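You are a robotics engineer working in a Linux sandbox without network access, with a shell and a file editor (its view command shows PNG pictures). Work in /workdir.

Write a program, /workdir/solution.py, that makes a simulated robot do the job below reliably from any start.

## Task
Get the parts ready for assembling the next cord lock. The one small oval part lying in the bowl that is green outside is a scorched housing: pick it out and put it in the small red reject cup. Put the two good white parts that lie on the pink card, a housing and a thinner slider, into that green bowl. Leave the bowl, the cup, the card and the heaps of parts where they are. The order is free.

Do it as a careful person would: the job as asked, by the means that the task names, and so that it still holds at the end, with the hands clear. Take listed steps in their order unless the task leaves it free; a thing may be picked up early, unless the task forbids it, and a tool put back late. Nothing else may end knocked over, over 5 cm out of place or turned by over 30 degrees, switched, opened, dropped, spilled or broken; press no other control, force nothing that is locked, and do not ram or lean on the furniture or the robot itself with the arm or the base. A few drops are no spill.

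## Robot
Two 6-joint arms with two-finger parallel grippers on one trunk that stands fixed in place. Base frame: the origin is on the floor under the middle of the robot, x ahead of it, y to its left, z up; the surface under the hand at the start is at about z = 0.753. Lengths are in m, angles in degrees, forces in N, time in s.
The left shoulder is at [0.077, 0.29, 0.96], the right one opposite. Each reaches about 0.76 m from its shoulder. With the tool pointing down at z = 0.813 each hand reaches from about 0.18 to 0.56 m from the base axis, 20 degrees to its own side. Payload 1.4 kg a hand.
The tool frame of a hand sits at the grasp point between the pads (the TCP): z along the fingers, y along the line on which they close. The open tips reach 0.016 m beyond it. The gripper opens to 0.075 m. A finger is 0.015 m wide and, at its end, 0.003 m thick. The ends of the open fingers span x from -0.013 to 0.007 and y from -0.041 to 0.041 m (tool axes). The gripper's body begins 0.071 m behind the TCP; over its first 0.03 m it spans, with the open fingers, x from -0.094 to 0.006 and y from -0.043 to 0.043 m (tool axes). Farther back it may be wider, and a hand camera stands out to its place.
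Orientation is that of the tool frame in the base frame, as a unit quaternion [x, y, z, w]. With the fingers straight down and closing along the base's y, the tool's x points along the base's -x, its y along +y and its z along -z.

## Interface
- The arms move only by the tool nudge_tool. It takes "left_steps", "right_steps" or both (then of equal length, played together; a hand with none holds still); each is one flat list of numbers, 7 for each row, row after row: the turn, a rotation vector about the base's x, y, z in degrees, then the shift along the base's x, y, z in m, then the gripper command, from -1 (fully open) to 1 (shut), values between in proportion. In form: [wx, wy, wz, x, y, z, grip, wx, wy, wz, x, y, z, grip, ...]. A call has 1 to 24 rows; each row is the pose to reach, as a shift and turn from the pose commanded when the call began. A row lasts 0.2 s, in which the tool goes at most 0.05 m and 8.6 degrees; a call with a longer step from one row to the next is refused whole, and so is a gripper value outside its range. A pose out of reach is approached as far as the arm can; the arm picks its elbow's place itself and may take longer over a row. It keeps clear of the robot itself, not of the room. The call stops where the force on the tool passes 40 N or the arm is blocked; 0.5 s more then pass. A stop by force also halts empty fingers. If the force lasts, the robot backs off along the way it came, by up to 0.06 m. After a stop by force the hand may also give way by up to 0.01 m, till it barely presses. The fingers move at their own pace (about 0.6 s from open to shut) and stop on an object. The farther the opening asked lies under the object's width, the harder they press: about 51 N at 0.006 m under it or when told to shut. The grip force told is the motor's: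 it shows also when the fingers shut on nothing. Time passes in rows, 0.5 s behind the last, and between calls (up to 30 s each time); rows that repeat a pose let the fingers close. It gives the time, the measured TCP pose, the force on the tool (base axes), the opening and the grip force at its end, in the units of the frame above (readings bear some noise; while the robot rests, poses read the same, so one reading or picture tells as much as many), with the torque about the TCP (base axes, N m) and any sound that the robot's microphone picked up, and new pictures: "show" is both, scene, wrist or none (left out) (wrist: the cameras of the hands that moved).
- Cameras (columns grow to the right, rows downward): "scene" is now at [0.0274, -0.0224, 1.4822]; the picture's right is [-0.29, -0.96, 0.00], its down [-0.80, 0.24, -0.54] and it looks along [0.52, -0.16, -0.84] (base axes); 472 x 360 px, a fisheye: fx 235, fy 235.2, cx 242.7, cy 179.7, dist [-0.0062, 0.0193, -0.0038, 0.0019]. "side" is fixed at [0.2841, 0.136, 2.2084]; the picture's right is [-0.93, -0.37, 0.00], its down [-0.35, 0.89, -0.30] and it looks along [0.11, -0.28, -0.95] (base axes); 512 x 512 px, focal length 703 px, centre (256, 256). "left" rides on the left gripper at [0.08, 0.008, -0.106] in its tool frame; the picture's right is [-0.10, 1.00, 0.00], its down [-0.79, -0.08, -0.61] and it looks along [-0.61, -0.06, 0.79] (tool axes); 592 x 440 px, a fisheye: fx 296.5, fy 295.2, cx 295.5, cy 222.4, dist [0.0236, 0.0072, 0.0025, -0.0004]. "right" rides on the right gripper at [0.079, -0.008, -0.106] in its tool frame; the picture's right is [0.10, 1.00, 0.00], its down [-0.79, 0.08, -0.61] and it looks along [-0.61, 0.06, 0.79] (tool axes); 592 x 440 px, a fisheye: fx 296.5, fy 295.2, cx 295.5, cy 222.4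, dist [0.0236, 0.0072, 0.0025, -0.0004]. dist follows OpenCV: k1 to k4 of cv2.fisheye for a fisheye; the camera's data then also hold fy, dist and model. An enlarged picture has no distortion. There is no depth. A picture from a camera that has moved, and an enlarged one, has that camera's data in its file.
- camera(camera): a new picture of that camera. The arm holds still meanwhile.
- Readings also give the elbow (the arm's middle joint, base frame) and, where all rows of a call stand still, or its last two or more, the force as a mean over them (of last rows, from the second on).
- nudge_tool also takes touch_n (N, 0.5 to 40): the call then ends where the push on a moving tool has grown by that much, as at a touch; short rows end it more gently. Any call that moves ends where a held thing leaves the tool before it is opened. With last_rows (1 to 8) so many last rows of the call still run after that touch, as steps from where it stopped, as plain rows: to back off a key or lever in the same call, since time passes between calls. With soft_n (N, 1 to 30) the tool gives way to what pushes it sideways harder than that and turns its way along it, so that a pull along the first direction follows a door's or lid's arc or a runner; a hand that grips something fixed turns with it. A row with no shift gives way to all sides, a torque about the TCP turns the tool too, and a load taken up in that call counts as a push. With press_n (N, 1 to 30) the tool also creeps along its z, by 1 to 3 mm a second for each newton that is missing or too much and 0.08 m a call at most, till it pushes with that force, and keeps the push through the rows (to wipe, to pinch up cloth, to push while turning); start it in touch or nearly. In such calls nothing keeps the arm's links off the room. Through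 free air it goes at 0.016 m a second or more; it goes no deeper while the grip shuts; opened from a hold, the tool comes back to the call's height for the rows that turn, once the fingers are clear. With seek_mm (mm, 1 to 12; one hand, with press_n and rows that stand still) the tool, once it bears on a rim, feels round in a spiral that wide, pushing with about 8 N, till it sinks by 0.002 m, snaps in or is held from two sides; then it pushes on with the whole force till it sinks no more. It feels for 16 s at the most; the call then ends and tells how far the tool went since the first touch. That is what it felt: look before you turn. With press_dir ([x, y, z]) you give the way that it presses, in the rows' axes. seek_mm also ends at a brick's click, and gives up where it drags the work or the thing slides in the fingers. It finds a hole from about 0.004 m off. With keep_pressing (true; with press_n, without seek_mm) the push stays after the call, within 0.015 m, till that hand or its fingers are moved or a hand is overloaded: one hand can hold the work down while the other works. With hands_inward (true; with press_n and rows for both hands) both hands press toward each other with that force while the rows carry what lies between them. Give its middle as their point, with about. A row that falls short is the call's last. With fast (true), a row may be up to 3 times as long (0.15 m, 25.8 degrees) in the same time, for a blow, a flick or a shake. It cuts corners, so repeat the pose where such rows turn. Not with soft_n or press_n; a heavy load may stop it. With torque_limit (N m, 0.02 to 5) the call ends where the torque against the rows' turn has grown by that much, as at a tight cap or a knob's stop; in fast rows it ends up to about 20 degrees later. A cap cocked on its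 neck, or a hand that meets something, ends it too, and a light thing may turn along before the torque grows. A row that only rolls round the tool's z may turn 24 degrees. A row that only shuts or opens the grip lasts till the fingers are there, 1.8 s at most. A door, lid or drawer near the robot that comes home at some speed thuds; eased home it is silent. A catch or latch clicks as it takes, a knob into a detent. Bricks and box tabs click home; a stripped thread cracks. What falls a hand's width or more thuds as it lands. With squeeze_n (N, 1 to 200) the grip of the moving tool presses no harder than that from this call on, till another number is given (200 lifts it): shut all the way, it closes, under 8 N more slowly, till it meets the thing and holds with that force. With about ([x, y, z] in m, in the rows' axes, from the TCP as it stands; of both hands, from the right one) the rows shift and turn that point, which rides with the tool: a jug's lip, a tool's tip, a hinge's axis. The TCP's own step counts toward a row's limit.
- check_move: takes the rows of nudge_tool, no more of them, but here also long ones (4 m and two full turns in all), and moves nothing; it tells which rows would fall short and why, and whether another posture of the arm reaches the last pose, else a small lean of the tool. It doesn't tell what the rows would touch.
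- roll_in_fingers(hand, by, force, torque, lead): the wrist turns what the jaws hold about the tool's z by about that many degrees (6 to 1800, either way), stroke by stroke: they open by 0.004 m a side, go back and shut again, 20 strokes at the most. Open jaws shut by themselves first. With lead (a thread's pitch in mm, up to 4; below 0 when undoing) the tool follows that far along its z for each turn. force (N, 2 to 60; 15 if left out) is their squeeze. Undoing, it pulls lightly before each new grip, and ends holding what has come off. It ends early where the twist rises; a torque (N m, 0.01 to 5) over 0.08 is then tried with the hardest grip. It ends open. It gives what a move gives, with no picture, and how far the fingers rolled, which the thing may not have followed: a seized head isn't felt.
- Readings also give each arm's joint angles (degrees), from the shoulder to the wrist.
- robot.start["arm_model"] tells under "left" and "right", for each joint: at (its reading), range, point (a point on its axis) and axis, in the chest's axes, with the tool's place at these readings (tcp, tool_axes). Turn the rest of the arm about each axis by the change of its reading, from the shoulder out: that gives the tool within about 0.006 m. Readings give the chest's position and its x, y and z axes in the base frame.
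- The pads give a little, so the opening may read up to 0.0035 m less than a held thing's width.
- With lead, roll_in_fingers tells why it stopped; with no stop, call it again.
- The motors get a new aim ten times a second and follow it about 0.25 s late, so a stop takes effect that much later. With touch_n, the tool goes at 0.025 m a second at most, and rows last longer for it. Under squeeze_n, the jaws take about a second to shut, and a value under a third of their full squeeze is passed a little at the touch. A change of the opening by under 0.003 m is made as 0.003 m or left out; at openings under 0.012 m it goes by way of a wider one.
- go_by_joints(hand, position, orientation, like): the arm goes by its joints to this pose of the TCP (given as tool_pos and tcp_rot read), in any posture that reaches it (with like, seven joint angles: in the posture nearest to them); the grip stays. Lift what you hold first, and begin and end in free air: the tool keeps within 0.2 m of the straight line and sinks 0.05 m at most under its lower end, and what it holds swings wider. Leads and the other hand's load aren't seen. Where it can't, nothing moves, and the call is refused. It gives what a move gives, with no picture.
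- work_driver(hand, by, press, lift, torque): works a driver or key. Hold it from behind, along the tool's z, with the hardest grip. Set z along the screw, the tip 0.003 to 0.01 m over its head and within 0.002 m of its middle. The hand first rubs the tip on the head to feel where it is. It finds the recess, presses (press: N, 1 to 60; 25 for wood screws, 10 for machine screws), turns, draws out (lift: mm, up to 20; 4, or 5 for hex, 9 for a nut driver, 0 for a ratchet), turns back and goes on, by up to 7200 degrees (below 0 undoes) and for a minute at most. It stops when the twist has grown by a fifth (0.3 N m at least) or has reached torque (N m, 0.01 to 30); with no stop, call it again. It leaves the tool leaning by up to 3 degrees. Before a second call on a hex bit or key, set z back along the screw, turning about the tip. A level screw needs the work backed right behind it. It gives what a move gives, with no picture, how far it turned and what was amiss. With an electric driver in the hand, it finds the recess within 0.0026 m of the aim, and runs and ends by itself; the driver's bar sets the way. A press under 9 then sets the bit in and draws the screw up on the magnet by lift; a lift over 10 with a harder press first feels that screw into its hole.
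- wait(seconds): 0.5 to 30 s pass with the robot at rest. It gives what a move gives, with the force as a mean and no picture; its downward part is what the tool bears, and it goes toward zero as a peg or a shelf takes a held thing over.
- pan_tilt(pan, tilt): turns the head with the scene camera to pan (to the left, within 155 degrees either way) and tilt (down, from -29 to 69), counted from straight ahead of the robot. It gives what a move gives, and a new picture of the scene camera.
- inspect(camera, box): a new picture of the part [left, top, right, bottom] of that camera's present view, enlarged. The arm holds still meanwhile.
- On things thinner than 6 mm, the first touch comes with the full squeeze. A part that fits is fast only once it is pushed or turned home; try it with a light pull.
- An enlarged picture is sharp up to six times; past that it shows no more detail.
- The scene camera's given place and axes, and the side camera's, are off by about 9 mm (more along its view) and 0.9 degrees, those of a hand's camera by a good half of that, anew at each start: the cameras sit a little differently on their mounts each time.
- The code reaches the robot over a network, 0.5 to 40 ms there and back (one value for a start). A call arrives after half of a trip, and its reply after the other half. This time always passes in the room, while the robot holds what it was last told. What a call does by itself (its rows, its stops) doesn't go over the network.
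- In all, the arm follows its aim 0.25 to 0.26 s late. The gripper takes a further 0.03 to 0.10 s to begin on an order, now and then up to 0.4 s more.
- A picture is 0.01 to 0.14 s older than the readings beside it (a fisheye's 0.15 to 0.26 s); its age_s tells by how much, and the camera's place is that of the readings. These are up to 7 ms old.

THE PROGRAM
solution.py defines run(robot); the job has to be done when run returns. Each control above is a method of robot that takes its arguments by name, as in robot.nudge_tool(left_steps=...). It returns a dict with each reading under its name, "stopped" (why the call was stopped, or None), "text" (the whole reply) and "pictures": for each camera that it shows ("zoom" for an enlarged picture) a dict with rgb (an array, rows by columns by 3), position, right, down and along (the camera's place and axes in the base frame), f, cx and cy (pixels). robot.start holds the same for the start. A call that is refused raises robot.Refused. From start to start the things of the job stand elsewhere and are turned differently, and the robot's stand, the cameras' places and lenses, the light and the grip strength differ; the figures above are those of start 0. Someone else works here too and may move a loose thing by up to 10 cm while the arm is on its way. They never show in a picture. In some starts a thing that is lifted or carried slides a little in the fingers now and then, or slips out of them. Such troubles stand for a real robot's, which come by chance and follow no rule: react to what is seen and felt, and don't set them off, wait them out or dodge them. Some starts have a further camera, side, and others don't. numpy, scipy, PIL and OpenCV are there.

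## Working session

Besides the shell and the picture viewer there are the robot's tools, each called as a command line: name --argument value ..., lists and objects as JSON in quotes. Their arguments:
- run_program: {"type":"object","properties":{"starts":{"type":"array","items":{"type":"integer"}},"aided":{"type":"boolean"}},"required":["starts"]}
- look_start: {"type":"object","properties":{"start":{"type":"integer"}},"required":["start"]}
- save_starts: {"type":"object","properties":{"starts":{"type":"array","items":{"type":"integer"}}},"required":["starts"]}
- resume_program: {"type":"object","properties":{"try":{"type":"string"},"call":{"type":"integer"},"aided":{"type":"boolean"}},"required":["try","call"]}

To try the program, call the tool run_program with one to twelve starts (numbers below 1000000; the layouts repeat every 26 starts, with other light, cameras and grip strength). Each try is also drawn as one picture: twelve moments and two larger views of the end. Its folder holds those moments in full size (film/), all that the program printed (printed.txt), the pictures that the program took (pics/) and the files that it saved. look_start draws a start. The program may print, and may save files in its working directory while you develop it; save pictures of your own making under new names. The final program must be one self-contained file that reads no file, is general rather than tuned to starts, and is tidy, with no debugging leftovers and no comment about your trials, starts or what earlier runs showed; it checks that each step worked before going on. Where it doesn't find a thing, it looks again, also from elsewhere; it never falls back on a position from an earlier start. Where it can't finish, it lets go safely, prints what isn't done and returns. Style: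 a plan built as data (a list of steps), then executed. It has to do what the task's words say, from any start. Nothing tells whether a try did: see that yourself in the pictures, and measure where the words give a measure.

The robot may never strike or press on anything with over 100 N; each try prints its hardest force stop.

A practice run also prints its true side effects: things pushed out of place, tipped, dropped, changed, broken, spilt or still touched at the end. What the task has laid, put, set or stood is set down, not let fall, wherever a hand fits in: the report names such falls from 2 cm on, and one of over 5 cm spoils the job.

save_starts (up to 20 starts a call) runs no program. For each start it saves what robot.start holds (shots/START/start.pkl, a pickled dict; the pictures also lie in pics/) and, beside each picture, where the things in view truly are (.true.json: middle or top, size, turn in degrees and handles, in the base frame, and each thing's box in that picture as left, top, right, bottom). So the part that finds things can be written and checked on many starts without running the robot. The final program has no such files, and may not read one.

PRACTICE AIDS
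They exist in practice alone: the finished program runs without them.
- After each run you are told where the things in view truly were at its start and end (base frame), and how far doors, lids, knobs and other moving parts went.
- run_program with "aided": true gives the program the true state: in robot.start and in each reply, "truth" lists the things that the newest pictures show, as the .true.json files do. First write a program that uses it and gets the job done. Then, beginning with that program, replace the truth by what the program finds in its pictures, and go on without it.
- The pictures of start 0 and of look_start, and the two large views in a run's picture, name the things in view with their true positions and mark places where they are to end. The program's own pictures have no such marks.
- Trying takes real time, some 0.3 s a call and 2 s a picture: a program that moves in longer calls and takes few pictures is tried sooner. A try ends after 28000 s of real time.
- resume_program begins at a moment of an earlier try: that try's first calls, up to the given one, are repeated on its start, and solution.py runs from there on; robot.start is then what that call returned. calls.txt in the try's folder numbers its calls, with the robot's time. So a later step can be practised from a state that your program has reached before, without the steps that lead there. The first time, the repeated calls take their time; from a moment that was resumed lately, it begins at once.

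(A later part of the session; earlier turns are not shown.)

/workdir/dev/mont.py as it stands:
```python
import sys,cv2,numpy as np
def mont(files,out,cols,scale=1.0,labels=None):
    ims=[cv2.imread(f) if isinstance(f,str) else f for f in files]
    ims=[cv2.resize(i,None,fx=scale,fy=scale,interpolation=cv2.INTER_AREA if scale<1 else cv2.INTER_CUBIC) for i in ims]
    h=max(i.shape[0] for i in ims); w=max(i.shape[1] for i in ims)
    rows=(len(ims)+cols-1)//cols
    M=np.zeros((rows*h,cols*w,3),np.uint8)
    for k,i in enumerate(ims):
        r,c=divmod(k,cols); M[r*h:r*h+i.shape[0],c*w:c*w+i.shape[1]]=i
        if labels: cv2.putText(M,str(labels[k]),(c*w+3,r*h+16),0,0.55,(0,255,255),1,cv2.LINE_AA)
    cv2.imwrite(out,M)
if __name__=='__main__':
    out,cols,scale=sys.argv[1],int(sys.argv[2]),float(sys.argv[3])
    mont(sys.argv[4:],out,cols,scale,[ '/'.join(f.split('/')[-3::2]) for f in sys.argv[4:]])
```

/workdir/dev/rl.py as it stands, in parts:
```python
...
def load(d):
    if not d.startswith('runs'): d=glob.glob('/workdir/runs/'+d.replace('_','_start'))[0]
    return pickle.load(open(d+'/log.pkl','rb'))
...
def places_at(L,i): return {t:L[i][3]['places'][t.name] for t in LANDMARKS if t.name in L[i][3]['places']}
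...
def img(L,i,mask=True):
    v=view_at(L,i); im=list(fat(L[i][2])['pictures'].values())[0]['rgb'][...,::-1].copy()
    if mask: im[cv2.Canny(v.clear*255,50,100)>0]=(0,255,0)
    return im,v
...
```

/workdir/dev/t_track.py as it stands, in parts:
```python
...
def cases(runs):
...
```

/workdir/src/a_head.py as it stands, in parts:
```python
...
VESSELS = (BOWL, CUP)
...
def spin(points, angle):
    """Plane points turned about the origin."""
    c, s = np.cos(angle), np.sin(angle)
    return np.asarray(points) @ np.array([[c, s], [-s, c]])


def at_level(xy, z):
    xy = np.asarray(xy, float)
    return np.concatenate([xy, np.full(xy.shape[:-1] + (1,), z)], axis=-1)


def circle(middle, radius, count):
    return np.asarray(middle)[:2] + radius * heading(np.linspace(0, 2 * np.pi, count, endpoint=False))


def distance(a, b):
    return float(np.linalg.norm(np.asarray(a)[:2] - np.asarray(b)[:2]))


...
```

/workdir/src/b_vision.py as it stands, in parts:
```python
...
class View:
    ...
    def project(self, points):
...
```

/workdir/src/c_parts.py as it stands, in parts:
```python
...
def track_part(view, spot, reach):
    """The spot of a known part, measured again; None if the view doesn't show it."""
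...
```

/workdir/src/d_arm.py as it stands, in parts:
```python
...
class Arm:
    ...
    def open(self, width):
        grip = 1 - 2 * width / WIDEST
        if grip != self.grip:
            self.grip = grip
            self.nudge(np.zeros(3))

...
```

```bash
cd /workdir && python - <<'P'
import json,glob
f=sorted(glob.glob('shots/0/pics/*scene*.true.json'))[0]
d=json.load(open(f))
for t in (d if isinstance(d,list) else d.get('things',d)): 
    if 'cord' in str(t.get('name')) : print(t)
P
cat dev/t_shape.py | head -60; cd dev; python t_track.py 008_0,008_11,009_4,009_13,013_4,013_13
```

```text
{'name': 'scorched cord lock housing', 'centre': [0.43, 0.05, 0.761], 'size': [0.026, 0.017, 0.006], 'yaw': 90.0, 'tilt': 0, 'foot_top_z': [0.758, 0.764]}
{'name': 'cord lock housing', 'centre': [0.53, -0.06, 0.754], 'size': [0.026, 0.017, 0.006], 'yaw': 90.0, 'tilt': 0, 'foot_top_z': [0.751, 0.758]}
{'name': 'cord lock slider', 'centre': [0.531, -0.1, 0.753], 'size': [0.023, 0.014, 0.004], 'yaw': 90.0, 'tilt': 0, 'foot_top_z': [0.751, 0.755]}
{'name': 'cord lock housing', 'centre': [0.77, -0.613, 0.768], 'size': [0.026, 0.017, 0.006], 'yaw': 10.0, 'tilt': 157, 'foot_top_z': [0.759, 0.777]}
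{'name': 'cord lock housing', 'centre': [0.745, -0.606, 0.766], 'size': [0.026, 0.017, 0.006], 'yaw': -152.0, 'tilt': 180, 'foot_top_z': [0.763, 0.769]}
{'name': 'cord lock housing', 'centre': [0.759, -0.588, 0.769], 'size': [0.026, 0.017, 0.006], 'yaw': 123.0, 'tilt': 32, 'foot_top_z': [0.759, 0.779]}
{'name': 'cord lock housing', 'centre': [0.783, -0.588, 0.767], 'size': [0.026, 0.017, 0.006], 'yaw': 174.0, 'tilt': 24, 'foot_top_z': [0.759, 0.774]}
{'name': 'cord lock housing', 'centre': [0.742, -0.579, 0.765], 'size': [0.026, 0.017, 0.006], 'yaw': 139.0, 'tilt': 154, 'foot_top_z': [0.756, 0.773]}
{'name': 'cord lock housing', 'centre': [0.712, -0.606, 0.759], 'size': [0.026, 0.017, 0.006], 'yaw': -32.0, 'tilt': 154, 'foot_top_z': [0.75, 0.767]}
{'name': 'cord lock housing', 'centre': [0.764, -0.565, 0.77], 'size': [0.026, 0.017, 0.006], 'yaw': 23.0, 'tilt': 33, 'foot_top_z': [0.762, 0.777]}
{'name': 'cord lock housing', 'centre': [0.752, -0.536, 0.757], 'size': [0.026, 0.017, 0.006], 'yaw': -139.0, 'tilt': 24, 'foot_top_z': [0.748, 0.766]}
{'name': 'cord lock housing', 'centre': [0.742, -0.557, 0.76], 'size': [0.026, 0.017, 0.006], 'yaw': 6.0, 'tilt': 179, 'foot_top_z': [0.756, 0.763]}
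{'name': 'cord lock housing', 'centre': [0.725, -0.614, 0.768], 'size': [0.026, 0.017, 0.006], 'yaw': 114.0, 'tilt': 25, 'foot_top_z': [0.759, 0.778]}
{'name': 'cord lock housing', 'centre': [0.759, -0.532, 0.763], 'size': [0.026, 0.017, 0.006], 'yaw': -93.0, 'tilt': 156, 'foot_top_z': [0.755, 0.772]}
exec(open('dev/t_ov.py').read().split("if __name__=='__main__':\n    L=pickle")[0].replace("""split("if __name__")""","""split("if __na"+"me__")"""))
L=pickle.load(open('runs/003_start0/log.pkl','rb')); T=L[0][2]['truth']
f=lambda n:np.array([t for t in T if t['name']==n][0]['centre'])
tr={BOWL:f('weighing bowl')[:2],CUP:f('reject cup')[:2],CARD:f('weighing bowl')[:2]+[0.099,-0.1505]}
for i,items in ((11,[(HOUSING,(-2.97,40.57),95),(SLIDER,(0.44,0.29),94)]),(13,[(HOUSING,(-1.82,40.34),94),(SLIDER,(0.66,0.2),94)])):
    r=L[i][2]; v=handview(r,'right'); v.balance(v.pivot)
    e,P=find_landmarks(v,{k:np.append(tr[k],1.57) for k in tr},v.pivot,np.array([3*DEG,3*DEG,0.01]))
    z=handview(r,'right',pic=L[i+1][2]['pictures']['zoom']); z.cloth=v.cloth; z=z.corrected(e)
    for part,o,yaw in items:
        pl=np.r_[P[CARD][:2]+np.array(o)/1000,yaw*DEG]; lev=0.751
        top=TopView(z,pl,0.028,lev+FACE,0.0002); sh=slant(z,pl[:2],lev+FACE)
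        x=np.zeros(8)
        for blur in (0.0006,0.0003):
            F=edge_field(top,blur)
            def sc(x):
                p=replace(part,length=part.length+x[3]/1000,width=part.width+x[4]/1000,roundness=(part.roundness[0]+x[5]/10,part.roundness[1]+x[6]/10),hole_shift=part.hole_shift+x[7]/1000)
                off,w=part_pattern(p,pl[2]+x[2]*0.05,sh); c=((off+pl[:2]+x[:2]/1000-top.grid[0,0])/top.step).T[::-1]
                return -sum(map_coordinates(F[...,k],c,order=1)@w[:,k] for k in range(4))
            for _ in range(2): x=minimize(sc,x,method='Nelder-Mead',options={'initial_simplex':x+np.vstack([np.zeros(8),0.4*np.eye(8)]),'maxfev':800}).x
        print(part.name,x,sc(x))
008_0 20 scorch h 15 1.04 [3.7 3. ]
008_0 26 scorch T 15 0.94 [0.1 2.1] 0.79 [-11.    3.8]
008_0 61 good h h 20 1.35 [ 2.6 -0.2] 0.49 [-8.1 -3.3]
008_0 68 good h T 20 1.14 [0.3 1.4]
008_0 79 good h T 20 1.17 [ 3.8 -2.6]
008_0 120 slider h 0 1.15 [ 2.5 -2.5]
008_0 126 slider T 1 0.92 [3.9 2.6]
008_0 144 slider h 15 1.05 [-0.8 -2.5]
008_0 150 slider T 15 1.02 [4.6 0.1]
008_0 165 slider h 1 1.04 [ 4.1 -3.5]
008_0 172 slider T 0 0.72 [ 4.4 -0.3]
008_11 21 scorch h 1 1.18 [-0.5  0.2]
008_11 28 scorch T 0 0.89 [4.4 1.3] 0.56 [15.   2.6]
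008_11 76 good h h 40 1.22 [-0.9  0.9]
008_11 82 good h T 40 0.97 [-0.6 -1.6]
008_11 94 good h T 40 1.03 [ 4.7 -2.3]
008_11 128 slider h 45 0.90 [-7.3  0. ]
008_11 132 slider T 44 0.64 [ 4.  -1.2]
008_11 149 slider h 45 0.88 [-7.3  1.9]
008_11 153 slider T 44 0.69 [ 8.6 -3.5]
008_11 169 slider h 45 0.83 [-5.9  1.7]
008_11 175 slider T 45 0.62 [1.8 0.8]
008_11 192 slider h 45 0.63 [-2.9  1.1]
008_11 200 slider T 45 0.51 [0.2 1.1]
008_11 217 slider h 46 0.78 [-5.7  2.2]
008_11 224 slider T 46
008_11 235 slider T 46
009_4 21 slider h 10 1.12 [5.2 0.9]
009_4 27 slider T 10 1.07 [ 1.  -0.5] 0.50 [12.  -0.2]
009_4 38 slider T 10 1.03 [4.2 1. ]
009_4 64 slider h 10 1.01 [ 1.9 -0.9] 0.41 [17.4  2.1]
009_4 70 slider T 10 0.97 [ 5.6 -1. ]
009_4 81 slider h 10 1.09 [ 2.8 -3.8]
009_4 87 slider T 10 0.97 [4.4 0.9]
009_4 98 slider h 0 1.08 [5.8 1.9] 0.52 [-5.6  2.9]
009_4 105 slider T 0 0.92 [3.5 0.6] 0.32 [14.5 -0.9]
009_4 129 slider h 0 1.18 [3.9 3. ]
009_4 135 slider T 0 0.98 [6.  1.3] 0.53 [-5.7  1. ]
009_4 161 slider h 25 0.96 [0.4 0.2] 0.51 [-10.5  -1. ]
009_4 167 slider T 25 0.86 [0.4 4. ]
009_4 185 slider h 1 1.55 [ 2.2 -0.6]
009_4 191 slider T 1 1.40 [ 0.7 -0.1]
009_4 202 slider T 1 1.44 [3.9 0.1]
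009_13 21 slider h 10 1.13 [0.5 1.2] 0.40 [11.5  1.3]
009_13 28 slider T 10 1.05 [3.5 0.7] 0.49 [14.3  1. ]
009_13 53 slider h 10 1.08 [ 2.3 -0.4]
009_13 60 slider T 10 1.05 [4.  0.8]
009_13 71 slider h 10 1.10 [5.3 0.4]
009_13 79 slider T 10 1.04 [ 5.1 -2.8] 0.42 [15.8 -0.2]
009_13 89 slider h 0 1.46 [ 3.  -0.1]
009_13 95 slider T 1 1.24 [ 5.2 -1.7]
009_13 107 slider h 25 1.33 [4.1 0.1]
009_13 113 slider T 26 1.30 [-3.2  0.6]
009_13 124 slider T 25 1.28 [ 7.  -1.7]
013_4 20 slider h 0 1.17 [4.6 1.8]
013_4 27 slider T 0 1.07 [ 2.4 -2.3] 0.47 [13.6 -2. ]
013_4 38 slider T 0 1.04 [6.4 0.5]
013_4 59 slider h 1 1.06 [2.4 1.3] 0.36 [13.7  2.7]
013_4 67 slider T 0 1.00 [5.  0.3] 0.47 [16.7  1.3]
013_4 87 slider h 6 1.09 [4.7 1.8]
013_4 94 slider T 6 0.94 [ 5.1 -1.4] 0.37 [16.2  1.3]
013_4 125 slider h 13 1.01 [ 5.3 -0.2] 0.29 [-6.2 -0.6]
013_4 130 slider T 12 1.02 [ 5.6 -0.4]
013_4 138 slider h 6 1.09 [ 1.2 -3.1]
013_4 147 slider T 6 1.05 [3.  0.3]
013_4 165 slider h 12 1.02 [4.5 0.9] 0.24 [-6.7 -0.3]
013_4 175 slider T 12 1.08 [ 4.6 -1.1]
013_4 185 slider h 0 1.02 [5.3 2.5]
013_4 193 slider T 1 0.90 [4.8 2.6]
013_4 226 slider h 0 1.57 [8.3 1.8]
013_4 232 slider T 0 1.41 [6.5 0.8]
013_13 20 slider h 0 1.18 [3.8 0.4]
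013_13 28 slider T 1 1.10 [ 5.9 -1.2] 0.44 [17.2 -0.8]
013_13 48 slider h 0 1.09 [5.1 1.3]
013_13 56 slider T 0 0.96 [5.1 0.2] 0.54 [15.6  3.9]
013_13 76 slider h 6 1.07 [6.1 0.3] 0.44 [-5.5  0.3]
013_13 84 slider T 6 0.87 [1.3 3.6] 0.55 [12.8  5.4]
013_13 93 slider T 5 0.95 [ 3.8 -1.7] 0.53 [15.2 -0. ]
013_13 115 slider h 9 1.17 [ 6.4 -3.7]
013_13 125 slider T 12 0.97 [ 7.4 -5. ] 0.41 [18.  -0.6]
013_13 145 slider T 11 1.07 [ 5.2 -3.7] 0.43 [15.7  0.6]
013_13 158 slider T 11 1.05 [ 5.  -3.4] 0.46 [-6.4 -4.7]
013_13 176 slider T 11 0.94 [5.  0.2] 0.41 [16.7  1.7]
013_13 195 slider h 6 1.10 [ 2.4 -2.8]
013_13 204 slider T 6 1.02 [4.8 3. ]
013_13 234 slider h 12 1.03 [3.3 1.3]
013_13 242 slider T 12 1.01 [ 3.4 -0.7]
013_13 261 slider h 0 1.18 [6.7 0.2] 0.33 [-5.   0.7]
013_13 268 slider T 0 1.04 [ 4.9 -0.5]
```

```bash
cd /workdir/dev && cat > t_crop.py <<'P'
from t_track import *
want={'008_0':[120,126,144],'008_11':[128,149,132],'013_4':[20,226,232],'009_13':[89,107,113]}
ims=[];lab=[]
for r,i,a,v,spot,touch,im in cases(list(want)):
    if i in want[r]:
        c=v.project(at_level(spot.xy,spot.level+0.002)).astype(int)
        x0,y0=max(c[0]-120,0),max(c[1]-100,0)
        crop=np.zeros((200,240,3),np.uint8); q=im[y0:y0+200,x0:x0+240]; crop[:q.shape[0],:q.shape[1]]=q
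        g=crop.astype(np.float32); lo,hi=np.percentile(g,(3,99.8)); g=np.clip((g-lo)/(hi-lo),0,1)**1.6*255
        ims.append(cv2.resize(g.astype(np.uint8),None,fx=2,fy=2,interpolation=cv2.INTER_CUBIC)); lab.append(f'{r} {i}')
mont(ims,'/workdir/dev/m1.png',3,1.0,lab)
P
python t_crop.py
```

```text
(no output)
```

View /workdir/dev/m1.png

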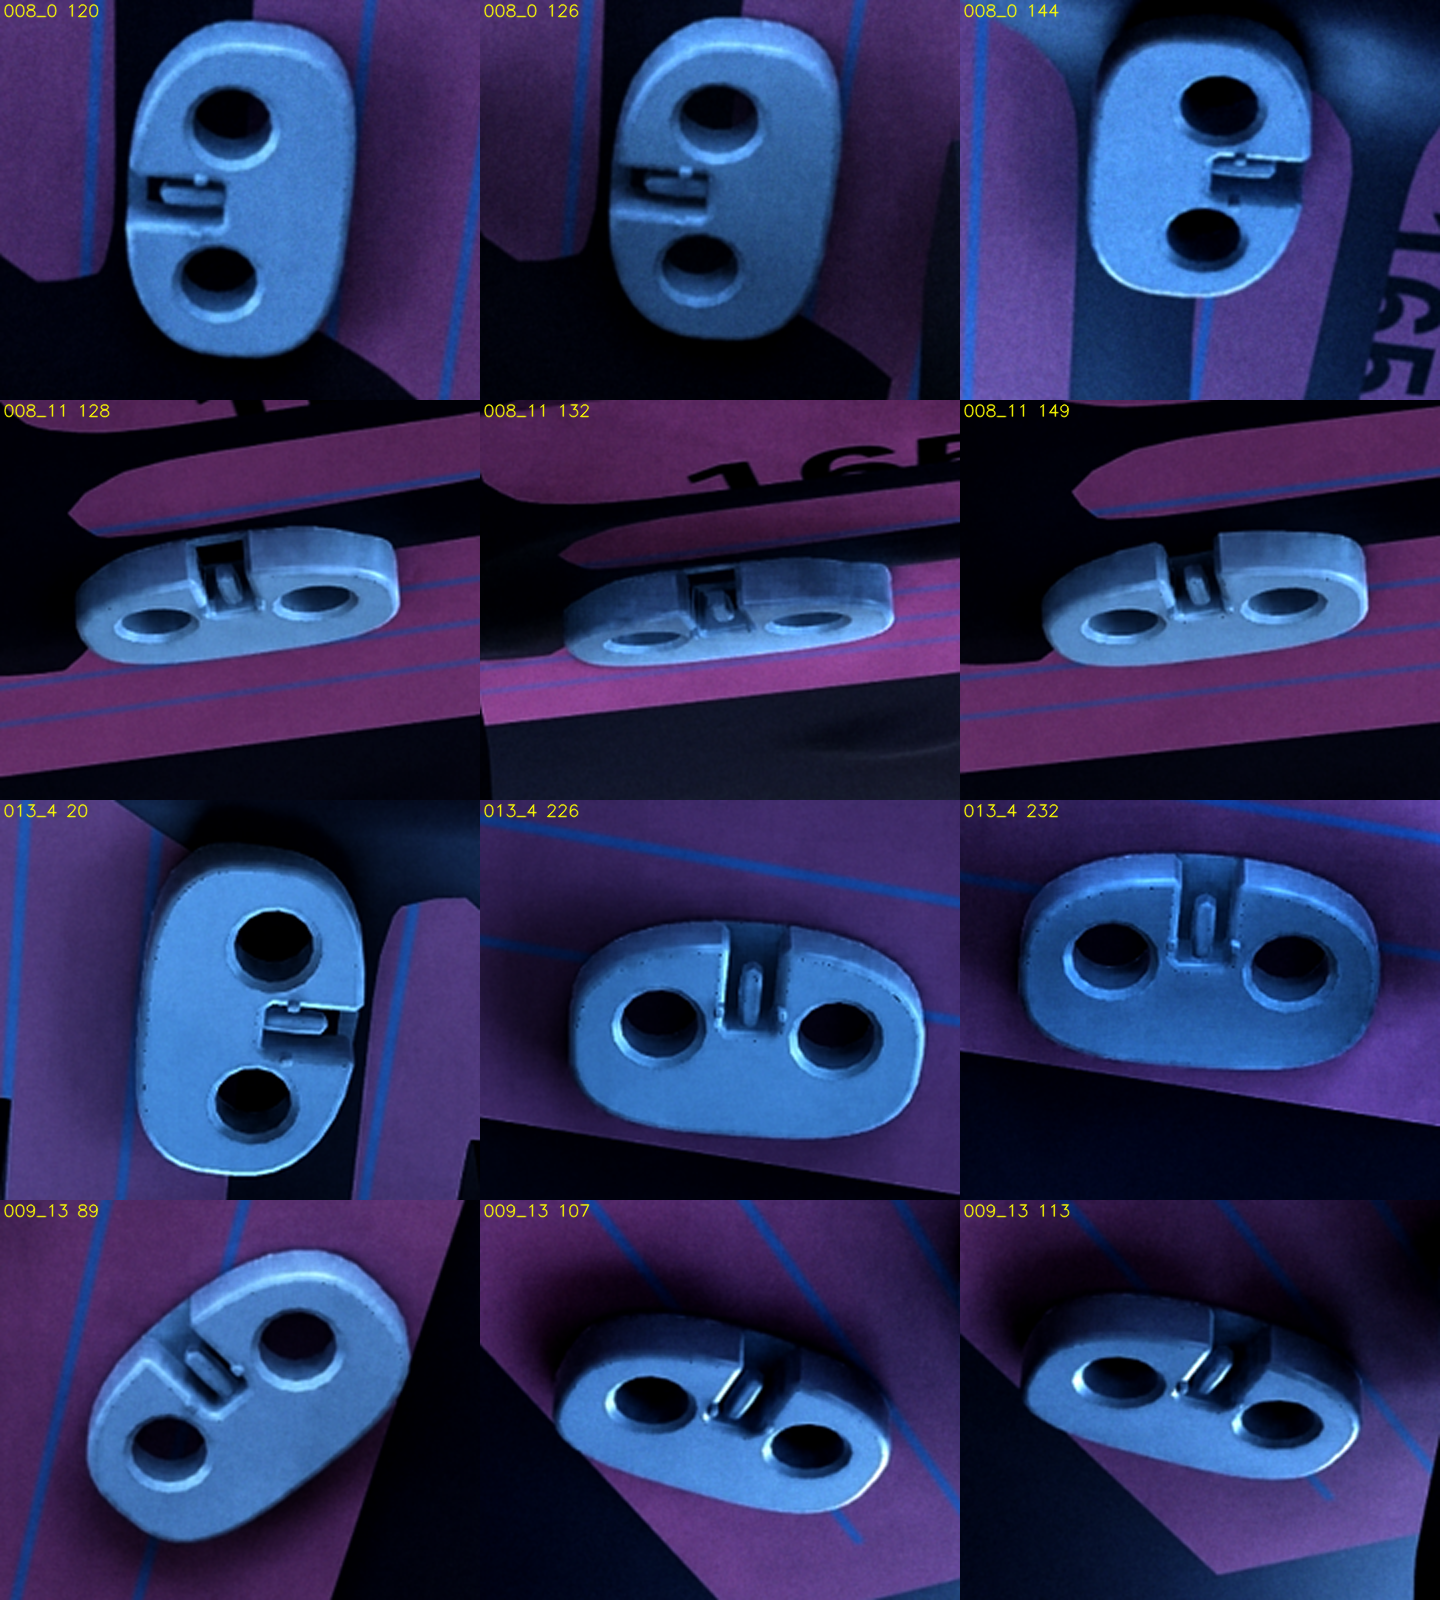

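```bash
cd /workdir/dev && cat > t_crop2.py <<'P'
from rl import *
import re
ims=[];lab=[]
for r in sys.argv[1].split(','):
    L=load(r); 
    for i in range(len(L)):
        s=L[i][3]
        if s and 'near' in s and L[i][0]=='inspect' and 'track' not in s:
            print(r,i,np.round(s['near'][0]*1000),s['near'][1:],end=' | ')
P
python t_crop2.py 008_0,008_11 | fold -w 200; grep -E "parts" ../runs/008_start0/notes.txt ../runs/008_start11/notes.txt | cut -c16-200 | head -70
```

```text
008_0 9 [437.  57.] (0.035, 0.758) | 008_0 18 [437.  57.] (0.05, 0.758) | 008_0 33 [ 314. -123.] (0.028, 0.757) | 008_0 50 [ 312. -124.] (0.035, 0.757) | 008_0 54 [533. -95.] (0.06, 0.751) | 008_0 58 
[530. -55.] (0.05, 0.751) | 008_0 85 [433.  58.] (0.028, 0.758) | 008_0 107 [430.  55.] (0.035, 0.758) | 008_0 112 [534. -95.] (0.06, 0.751) | 008_0 118 [529. -93.] (0.05, 0.751) | 008_0 135 [523. -91
.] (0.06, 0.751) | 008_0 140 [523. -95.] (0.05, 0.751) | 008_0 157 [528. -92.] (0.06, 0.751) | 008_0 163 [534. -90.] (0.05, 0.751) | 008_0 181 [433.  20.] (0.06, 0.751) | 008_0 182 [533.  20.] (0.06, 
0.751) | 008_0 183 [483. 107.] (0.06, 0.751) | 008_0 184 [383. 107.] (0.06, 0.751) | 008_0 185 [333.  20.] (0.06, 0.751) | 008_0 186 [383. -67.] (0.06, 0.751) | 008_0 187 [483. -67.] (0.06, 0.751) | 0
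08_0 190 [432.  58.] (0.035, 0.758) | 008_0 195 [433.  20.] (0.06, 0.751) | 008_0 196 [533.  20.] (0.06, 0.751) | 008_0 197 [483. 107.] (0.06, 0.751) | 008_0 198 [383. 107.] (0.06, 0.751) | 008_0 199 
[333.  20.] (0.06, 0.751) | 008_0 200 [383. -67.] (0.06, 0.751) | 008_0 201 [483. -67.] (0.06, 0.751) | 008_0 205 [433.  20.] (0.06, 0.751) | 008_0 206 [533.  20.] (0.06, 0.751) | 008_0 207 [483. 107.
] (0.06, 0.751) | 008_0 208 [383. 107.] (0.06, 0.751) | 008_0 209 [333.  20.] (0.06, 0.751) | 008_0 210 [383. -67.] (0.06, 0.751) | 008_0 211 [483. -67.] (0.06, 0.751) | 008_0 214 [433.  20.] (0.06, 0
.751) | 008_0 217 [431.  57.] (0.035, 0.758) | 008_11 8 [524. 159.] (0.035, 0.758) | 008_11 17 [524. 159.] (0.05, 0.758) | 008_11 37 [ 445. -132.] (0.028, 0.757) | 008_11 58 [ 445. -133.] (0.035, 0.75
7) | 008_11 69 [632.   3.] (0.06, 0.751) | 008_11 74 [632.  42.] (0.05, 0.751) | 008_11 101 [536. 153.] (0.028, 0.758) | 008_11 118 [536. 153.] (0.035, 0.758) | 008_11 121 [633.   3.] (0.06, 0.751) | 
008_11 126 [634.   5.] (0.05, 0.751) | 008_11 141 [634.  -0.] (0.06, 0.751) | 008_11 146 [637.   7.] (0.05, 0.751) | 008_11 161 [636.  -2.] (0.06, 0.751) | 008_11 166 [637.   8.] (0.05, 0.751) | 008_1
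1 184 [636.  -2.] (0.06, 0.751) | 008_11 189 [642.   4.] (0.05, 0.751) | 008_11 209 [640.  -4.] (0.06, 0.751) | 008_11 214 [656.  -0.] (0.05, 0.751) | 008_11 244 [654.  -8.] (0.06, 0.751) | 008_11 249
 [673.  -9.] (0.06, 0.751) | 008_11 252 [673. -10.] (0.06, 0.751) | 008_11 257 [537. 152.] (0.035, 0.758) | rt0/notes.txt:  9  13.7 parts [436.8  57.2] 0.035 | scorched@[437.   56.7] 96 bowl 1.13
rt0/notes.txt: 18  24.2 parts [437.   56.7] 0.05 | scorched@[435.5  58.6] 95 bowl 1.15
rt0/notes.txt: 33  44.7 parts [ 314.3 -123.2] 0.028 | scorched@[ 324.4 -126.3] 80  cup 1.09
rt0/notes.txt: 50  67.6 parts [ 312.3 -124.1] 0.035 | scorched@[ 294.2 -127.6] 5  cup 1.12 | scorched@[ 322.9 -126.5] 81  cup 1.10
rt0/notes.txt: 54  71.9 parts [532.8 -95.4] 0.06 | slider@[533.9 -94.7] 95 - 1.47 | good hou@[529.8 -54.9] 94 - 1.47
rt0/notes.txt: 58  78.4 parts [529.8 -54.9] 0.05 | good hou@[533.5 -50.9] 95 - 1.50 | slider@[537.8 -90.7] 97 - 1.29
rt0/notes.txt: 85 113.9 parts [432.6  57.6] 0.028 | 
rt0/notes.txt:107 145.5 parts [429.8  55.4] 0.035 | good hou@[436.7  49.8] 47 bowl 1.19
rt0/notes.txt:112 155.2 parts [533.9 -94.7] 0.06 | slider@[529.4 -93.4] 95 - 1.43
rt0/notes.txt:118 165.1 parts [529.4 -93.4] 0.05 | slider@[527.4 -91.5] 96 - 1.27
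rt0/notes.txt:135 190.7 parts [523.  -91.4] 0.06 | slider@[523.3 -94.9] 97 - 1.47
rt0/notes.txt:140 198.8 parts [523.3 -94.9] 0.05 | slider@[527.9 -92.2] 96 - 1.23
rt0/notes.txt:157 223.1 parts [527.9 -92.2] 0.06 | slider@[534.3 -89.9] 110 - 1.51
rt0/notes.txt:163 232.7 parts [534.3 -89.9] 0.05 | slider@[531.4 -90.2] 110 - 1.25
rt0/notes.txt:181 259.9 parts [433.4  20. ] 0.06 | scorched@[437.2  44.9] 61 bowl 1.18 | good hou@[428.2  70.6] 17 bowl 1.13
rt0/notes.txt:182 259.9 parts [533.4  20. ] 0.06 | 
rt0/notes.txt:183 259.9 parts [483.4 106.6] 0.06 | good hou@[428.1  70.3] 18 bowl 1.13
rt0/notes.txt:184 259.9 parts [383.4 106.6] 0.06 | good hou@[428.2  70.4] 18 bowl 1.17
rt0/notes.txt:185 259.9 parts [333.4  20. ] 0.06 | 
rt0/notes.txt:186 259.9 parts [383.4 -66.6] 0.06 | 
rt0/notes.txt:187 259.9 parts [483.4 -66.6] 0.06 | 
rt0/notes.txt:190 269.2 parts [432.4  58.3] 0.035 | good hou@[431.7  71.9] 18 bowl 1.23 | good hou@[440.7  46.7] 61 bowl 1.17
rt0/notes.txt:195 279.2 parts [433.4  20. ] 0.06 | good hou@[427.9  69.2] 16 bowl 1.21 | good hou@[435.   43.6] 58 bowl 1.18
rt0/notes.txt:196 279.2 parts [533.4  20. ] 0.06 | 
rt0/notes.txt:197 279.2 parts [483.4 106.6] 0.06 | good hou@[427.8  69. ] 15 bowl 1.21
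rt0/notes.txt:198 279.2 parts [383.4 106.6] 0.06 | good hou@[427.9  69.1] 15 bowl 1.23
rt0/notes.txt:199 279.2 parts [333.4  20. ] 0.06 | 
rt0/notes.txt:200 279.2 parts [383.4 -66.6] 0.06 | 
rt0/notes.txt:201 279.2 parts [483.4 -66.6] 0.06 | 
rt0/notes.txt:205 293.0 parts [433.4  20. ] 0.06 | good hou@[434.2  68.2] 14 bowl 1.23 | scorched@[443.5  45.4] 58 bowl 1.09
rt0/notes.txt:206 293.0 parts [533.4  20. ] 0.06 | 
rt0/notes.txt:207 293.0 parts [483.4 106.6] 0.06 | 
rt0/notes.txt:208 293.0 parts [383.4 106.6] 0.06 | 
rt0/notes.txt:209 293.0 parts [333.4  20. ] 0.06 | 
rt0/notes.txt:210 293.0 parts [383.4 -66.6] 0.06 | 
rt0/notes.txt:211 293.0 parts [483.4 -66.6] 0.06 | 
rt0/notes.txt:214 303.1 parts [433.4  20. ] 0.06 | good hou@[432.1  71.4] 15 bowl 1.29 | slider@[439.   48.1] 58 bowl 1.23
rt0/notes.txt:217 306.3 parts [430.5  56.6] 0.035 | good hou@[431.9  70.1] 15 bowl 1.34 | slider@[439.   46.9] 58 bowl 1.21
rt11/notes.txt:  8  11.8 parts [523.6 159.5] 0.035 | scorched@[524.1 159.3] 93 bowl 1.13
rt11/notes.txt: 17  23.5 parts [524.1 159.3] 0.05 | scorched@[531.9 153.7] 92 bowl 1.24
rt11/notes.txt: 37  51.5 parts [ 444.7 -131.6] 0.028 | 
rt11/notes.txt: 58  81.5 parts [ 445.5 -133.1] 0.035 | earlier @[ 456.1 -110.3] 145  cup 1.10 | scorched@[ 454.5 -143.5] 125  cup 1.09
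rt11/notes.txt: 69  95.5 parts [632.    2.6] 0.06 | good hou@[631.9  42.5] 92 - 1.57 | slider@[633.4   3. ] 92 - 1.41
rt11/notes.txt: 74 102.5 parts [631.9  42.5] 0.05 | good hou@[634.8  42.8] 92 - 1.60 | slider@[636.5   3.2] 92 - 1.47
rt11/notes.txt:101 137.1 parts [536.2 152.8] 0.028 | 
rt11/notes.txt:118 157.4 parts [536.3 153.1] 0.035 | good hou@[546.6 152.3] 79 bowl 1.32
rt11/notes.txt:121 159.8 parts [633.4   3. ] 0.06 | slider@[633.9   4.5] 92 - 1.40
rt11/notes.txt:126 165.8 parts [633.9   4.5] 0.05 | slider@[634.  -0.] 91 - 1.50
rt11/notes.txt:141 186.7 parts [634.  -0.] 0.06 | slider@[637.4   7.2] 94 - 1.40
rt11/notes.txt:146 193.7 parts [637.4   7.2] 0.05 | slider@[636.  -2.] 94 - 1.48
rt11/notes.txt:161 214.4 parts [636.  -2.] 0.06 | slider@[637.5   7.5] 94 - 1.41
rt11/notes.txt:166 220.7 parts [637.5   7.5] 0.05 | slider@[635.8  -2. ] 94 - 1.51
rt11/notes.txt:184 244.9 parts [635.8  -2. ] 0.06 | slider@[641.6   4.4] 89 - 1.40
rt11/notes.txt:189 251.0 parts [641.6   4.4] 0.05 | slider@[640.4  -3.9] 90 - 1.44
rt11/notes.txt:209 277.8 parts [640.4  -3.9] 0.06 | slider@[656.5  -0.1] 80 - 1.50
rt11/notes.txt:214 284.3 parts [656.5  -0.1] 0.05 | slider@[654.3  -8. ] 80 - 1.49
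rt11/notes.txt:244 323.5 parts [654.3  -8. ] 0.06 | slider@[673.   -8.9] 77 - 1.26
rt11/notes.txt:249 329.8 parts [673.   -8.9] 0.06 | slider@[673.3  -9.6] 77 - 1.24
rt11/notes.txt:252 333.3 parts [673.3  -9.6] 0.06 | slider@[673.3  -9.7] 77 - 1.26
rt11/notes.txt:257 343.4 parts [536.7 152.2] 0.035 | good hou@[546.6 151.8] 78 bowl 1.29
```

```bash
cd /workdir/dev && cat > t_crop2.py <<'P'
from rl import *
want={'008_0':[9,18,33,50,107,181,190,195,205,214],'008_11':[37,58]}
ims=[];lab=[]
for r in want:
    L=load(r)
    for i in want[r]:
        im,v=img(L,i,False); xy,reach,level=L[i][3]['near']; P=places_at(L,i)
        ves=min(VESSELS,key=lambda t:distance(P[t],xy))
        q=v.project(at_level(circle(P[ves],0.036,12),0.762)); c=q.mean(0); h=np.ptp(q,axis=0).max()/2
        M=np.array([[230/h,0,230-c[0]*230/h],[0,230/h,200-c[1]*230/h]])
        crop=cv2.warpAffine(im,M,(460,400),flags=cv2.INTER_CUBIC)
        g=crop.astype(np.float32); lo,hi=np.percentile(g[100:300,130:330],(0.5,99.8)); g=np.clip((g-lo*0.8)/(hi-lo*0.8),0,1)*255
        ims.append(g.astype(np.uint8)); lab.append(f'{r} {i} x{230/h:.1f}')
mont(ims,'/workdir/dev/m1.png',3,1.0,lab)
P
python t_crop2.py
```

```text
(no output)
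```

View /workdir/dev/m1.png

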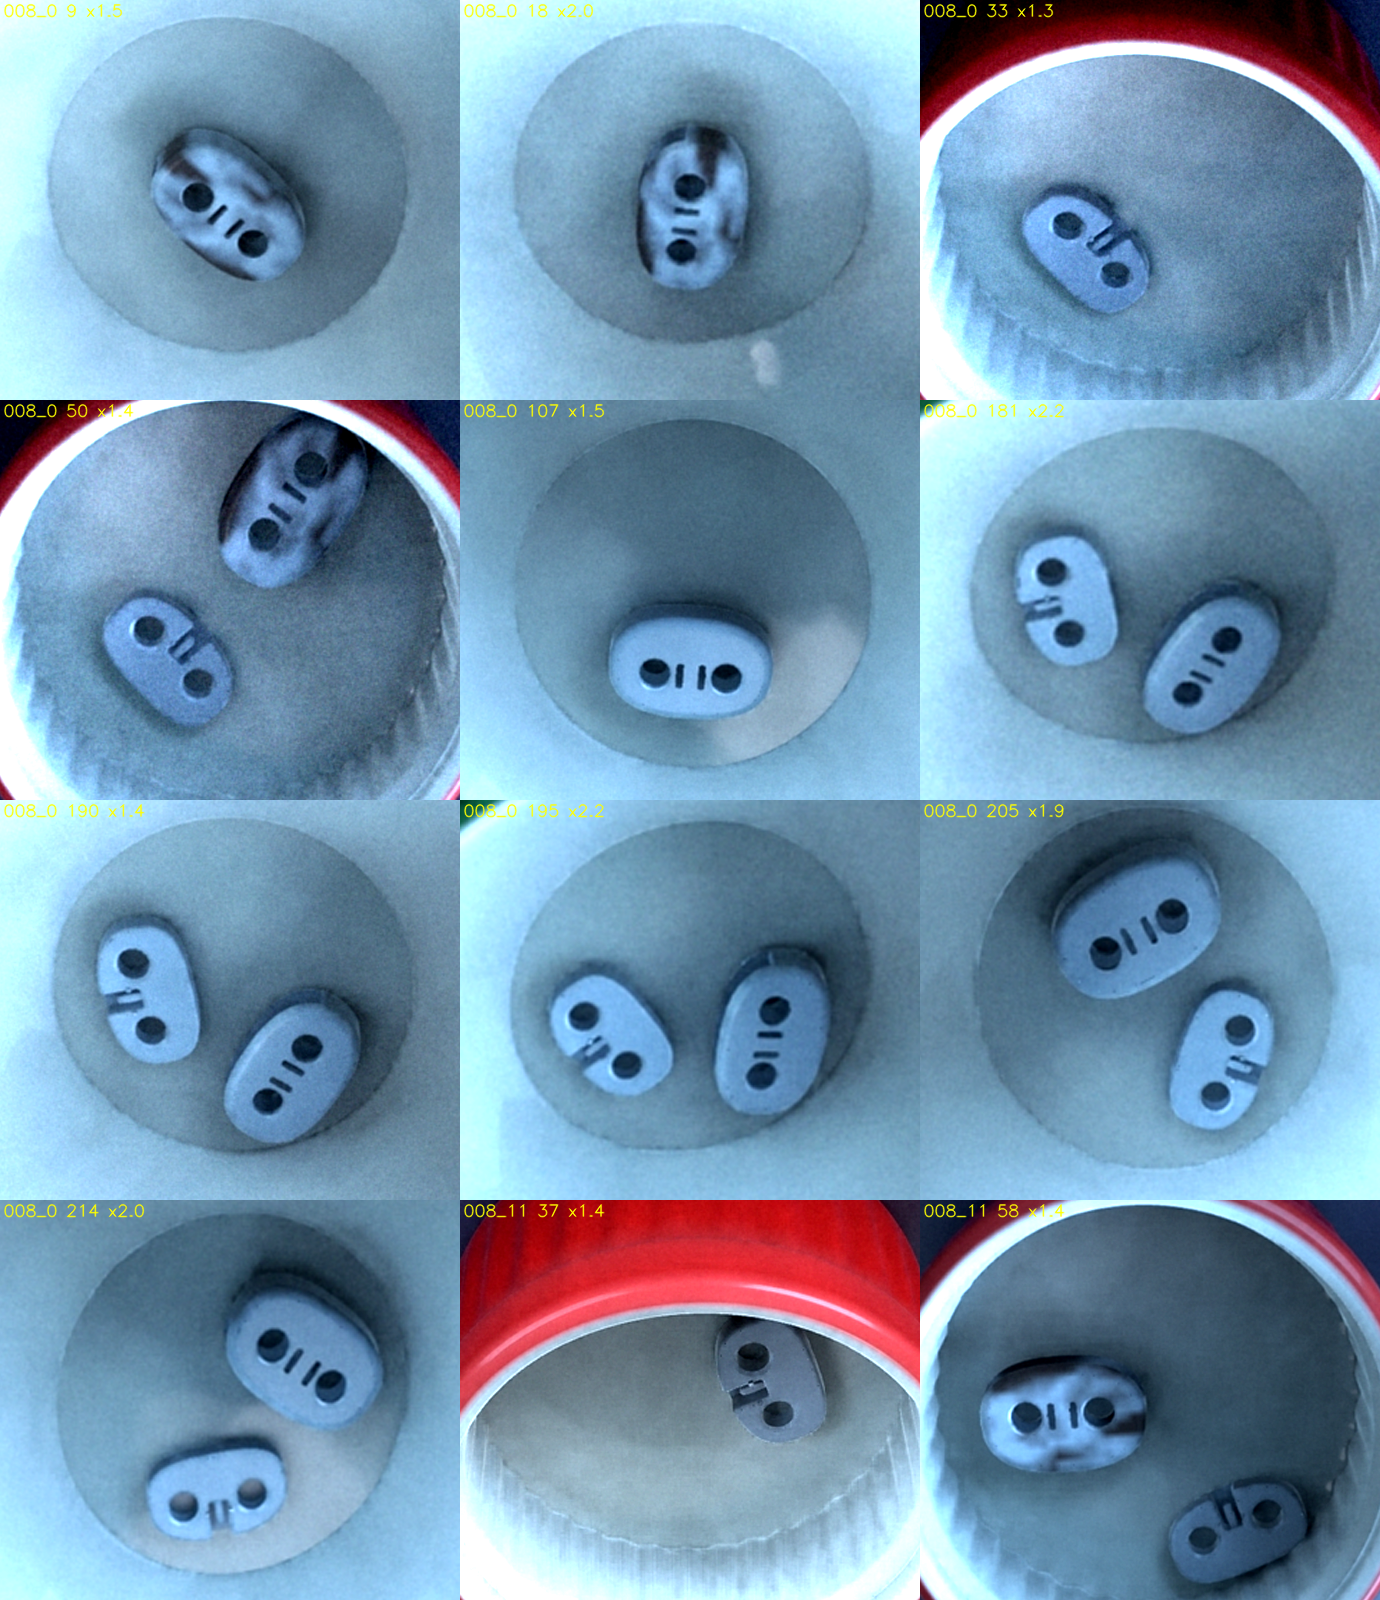

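```bash
cd /workdir/dev && cat > t_rect.py <<'P'
from t_track import *
want={'008_0':[61,120],'013_4':[226,20],'009_13':[89],'008_11':[21]}
ims=[];lab=[]
for r,i,a,v,spot,touch,im in cases(list(want)):
    if i in want[r]:
        s=track_part(v,spot,0.012); g=np.stack(np.meshgrid(np.arange(-300,300),np.arange(250,-250,-1)),-1)*0.00005
        px=v.project(at_level(spin(g,s.yaw)+s.xy,s.level+s.part.height)).astype(np.float32)
        c=cv2.remap(im,px,None,cv2.INTER_CUBIC).astype(np.float32); lo,hi=np.percentile(c,(1,99.8)); c=(np.clip((c-lo)/(hi-lo),0,1)*255).astype(np.uint8)
        for k in range(-14,15,2):
            for l in range(-12,13,2): cv2.circle(c,(300+k*20,250-l*20),2 if k and l else 3,(0,255,255) if k and l else (0,0,255),-1)
        ims.append(c); lab.append(f'{r} {i}')
mont(ims,'/workdir/dev/m1.png',3,0.9,lab)
P
python t_rect.py
```

```text
(no output)
```

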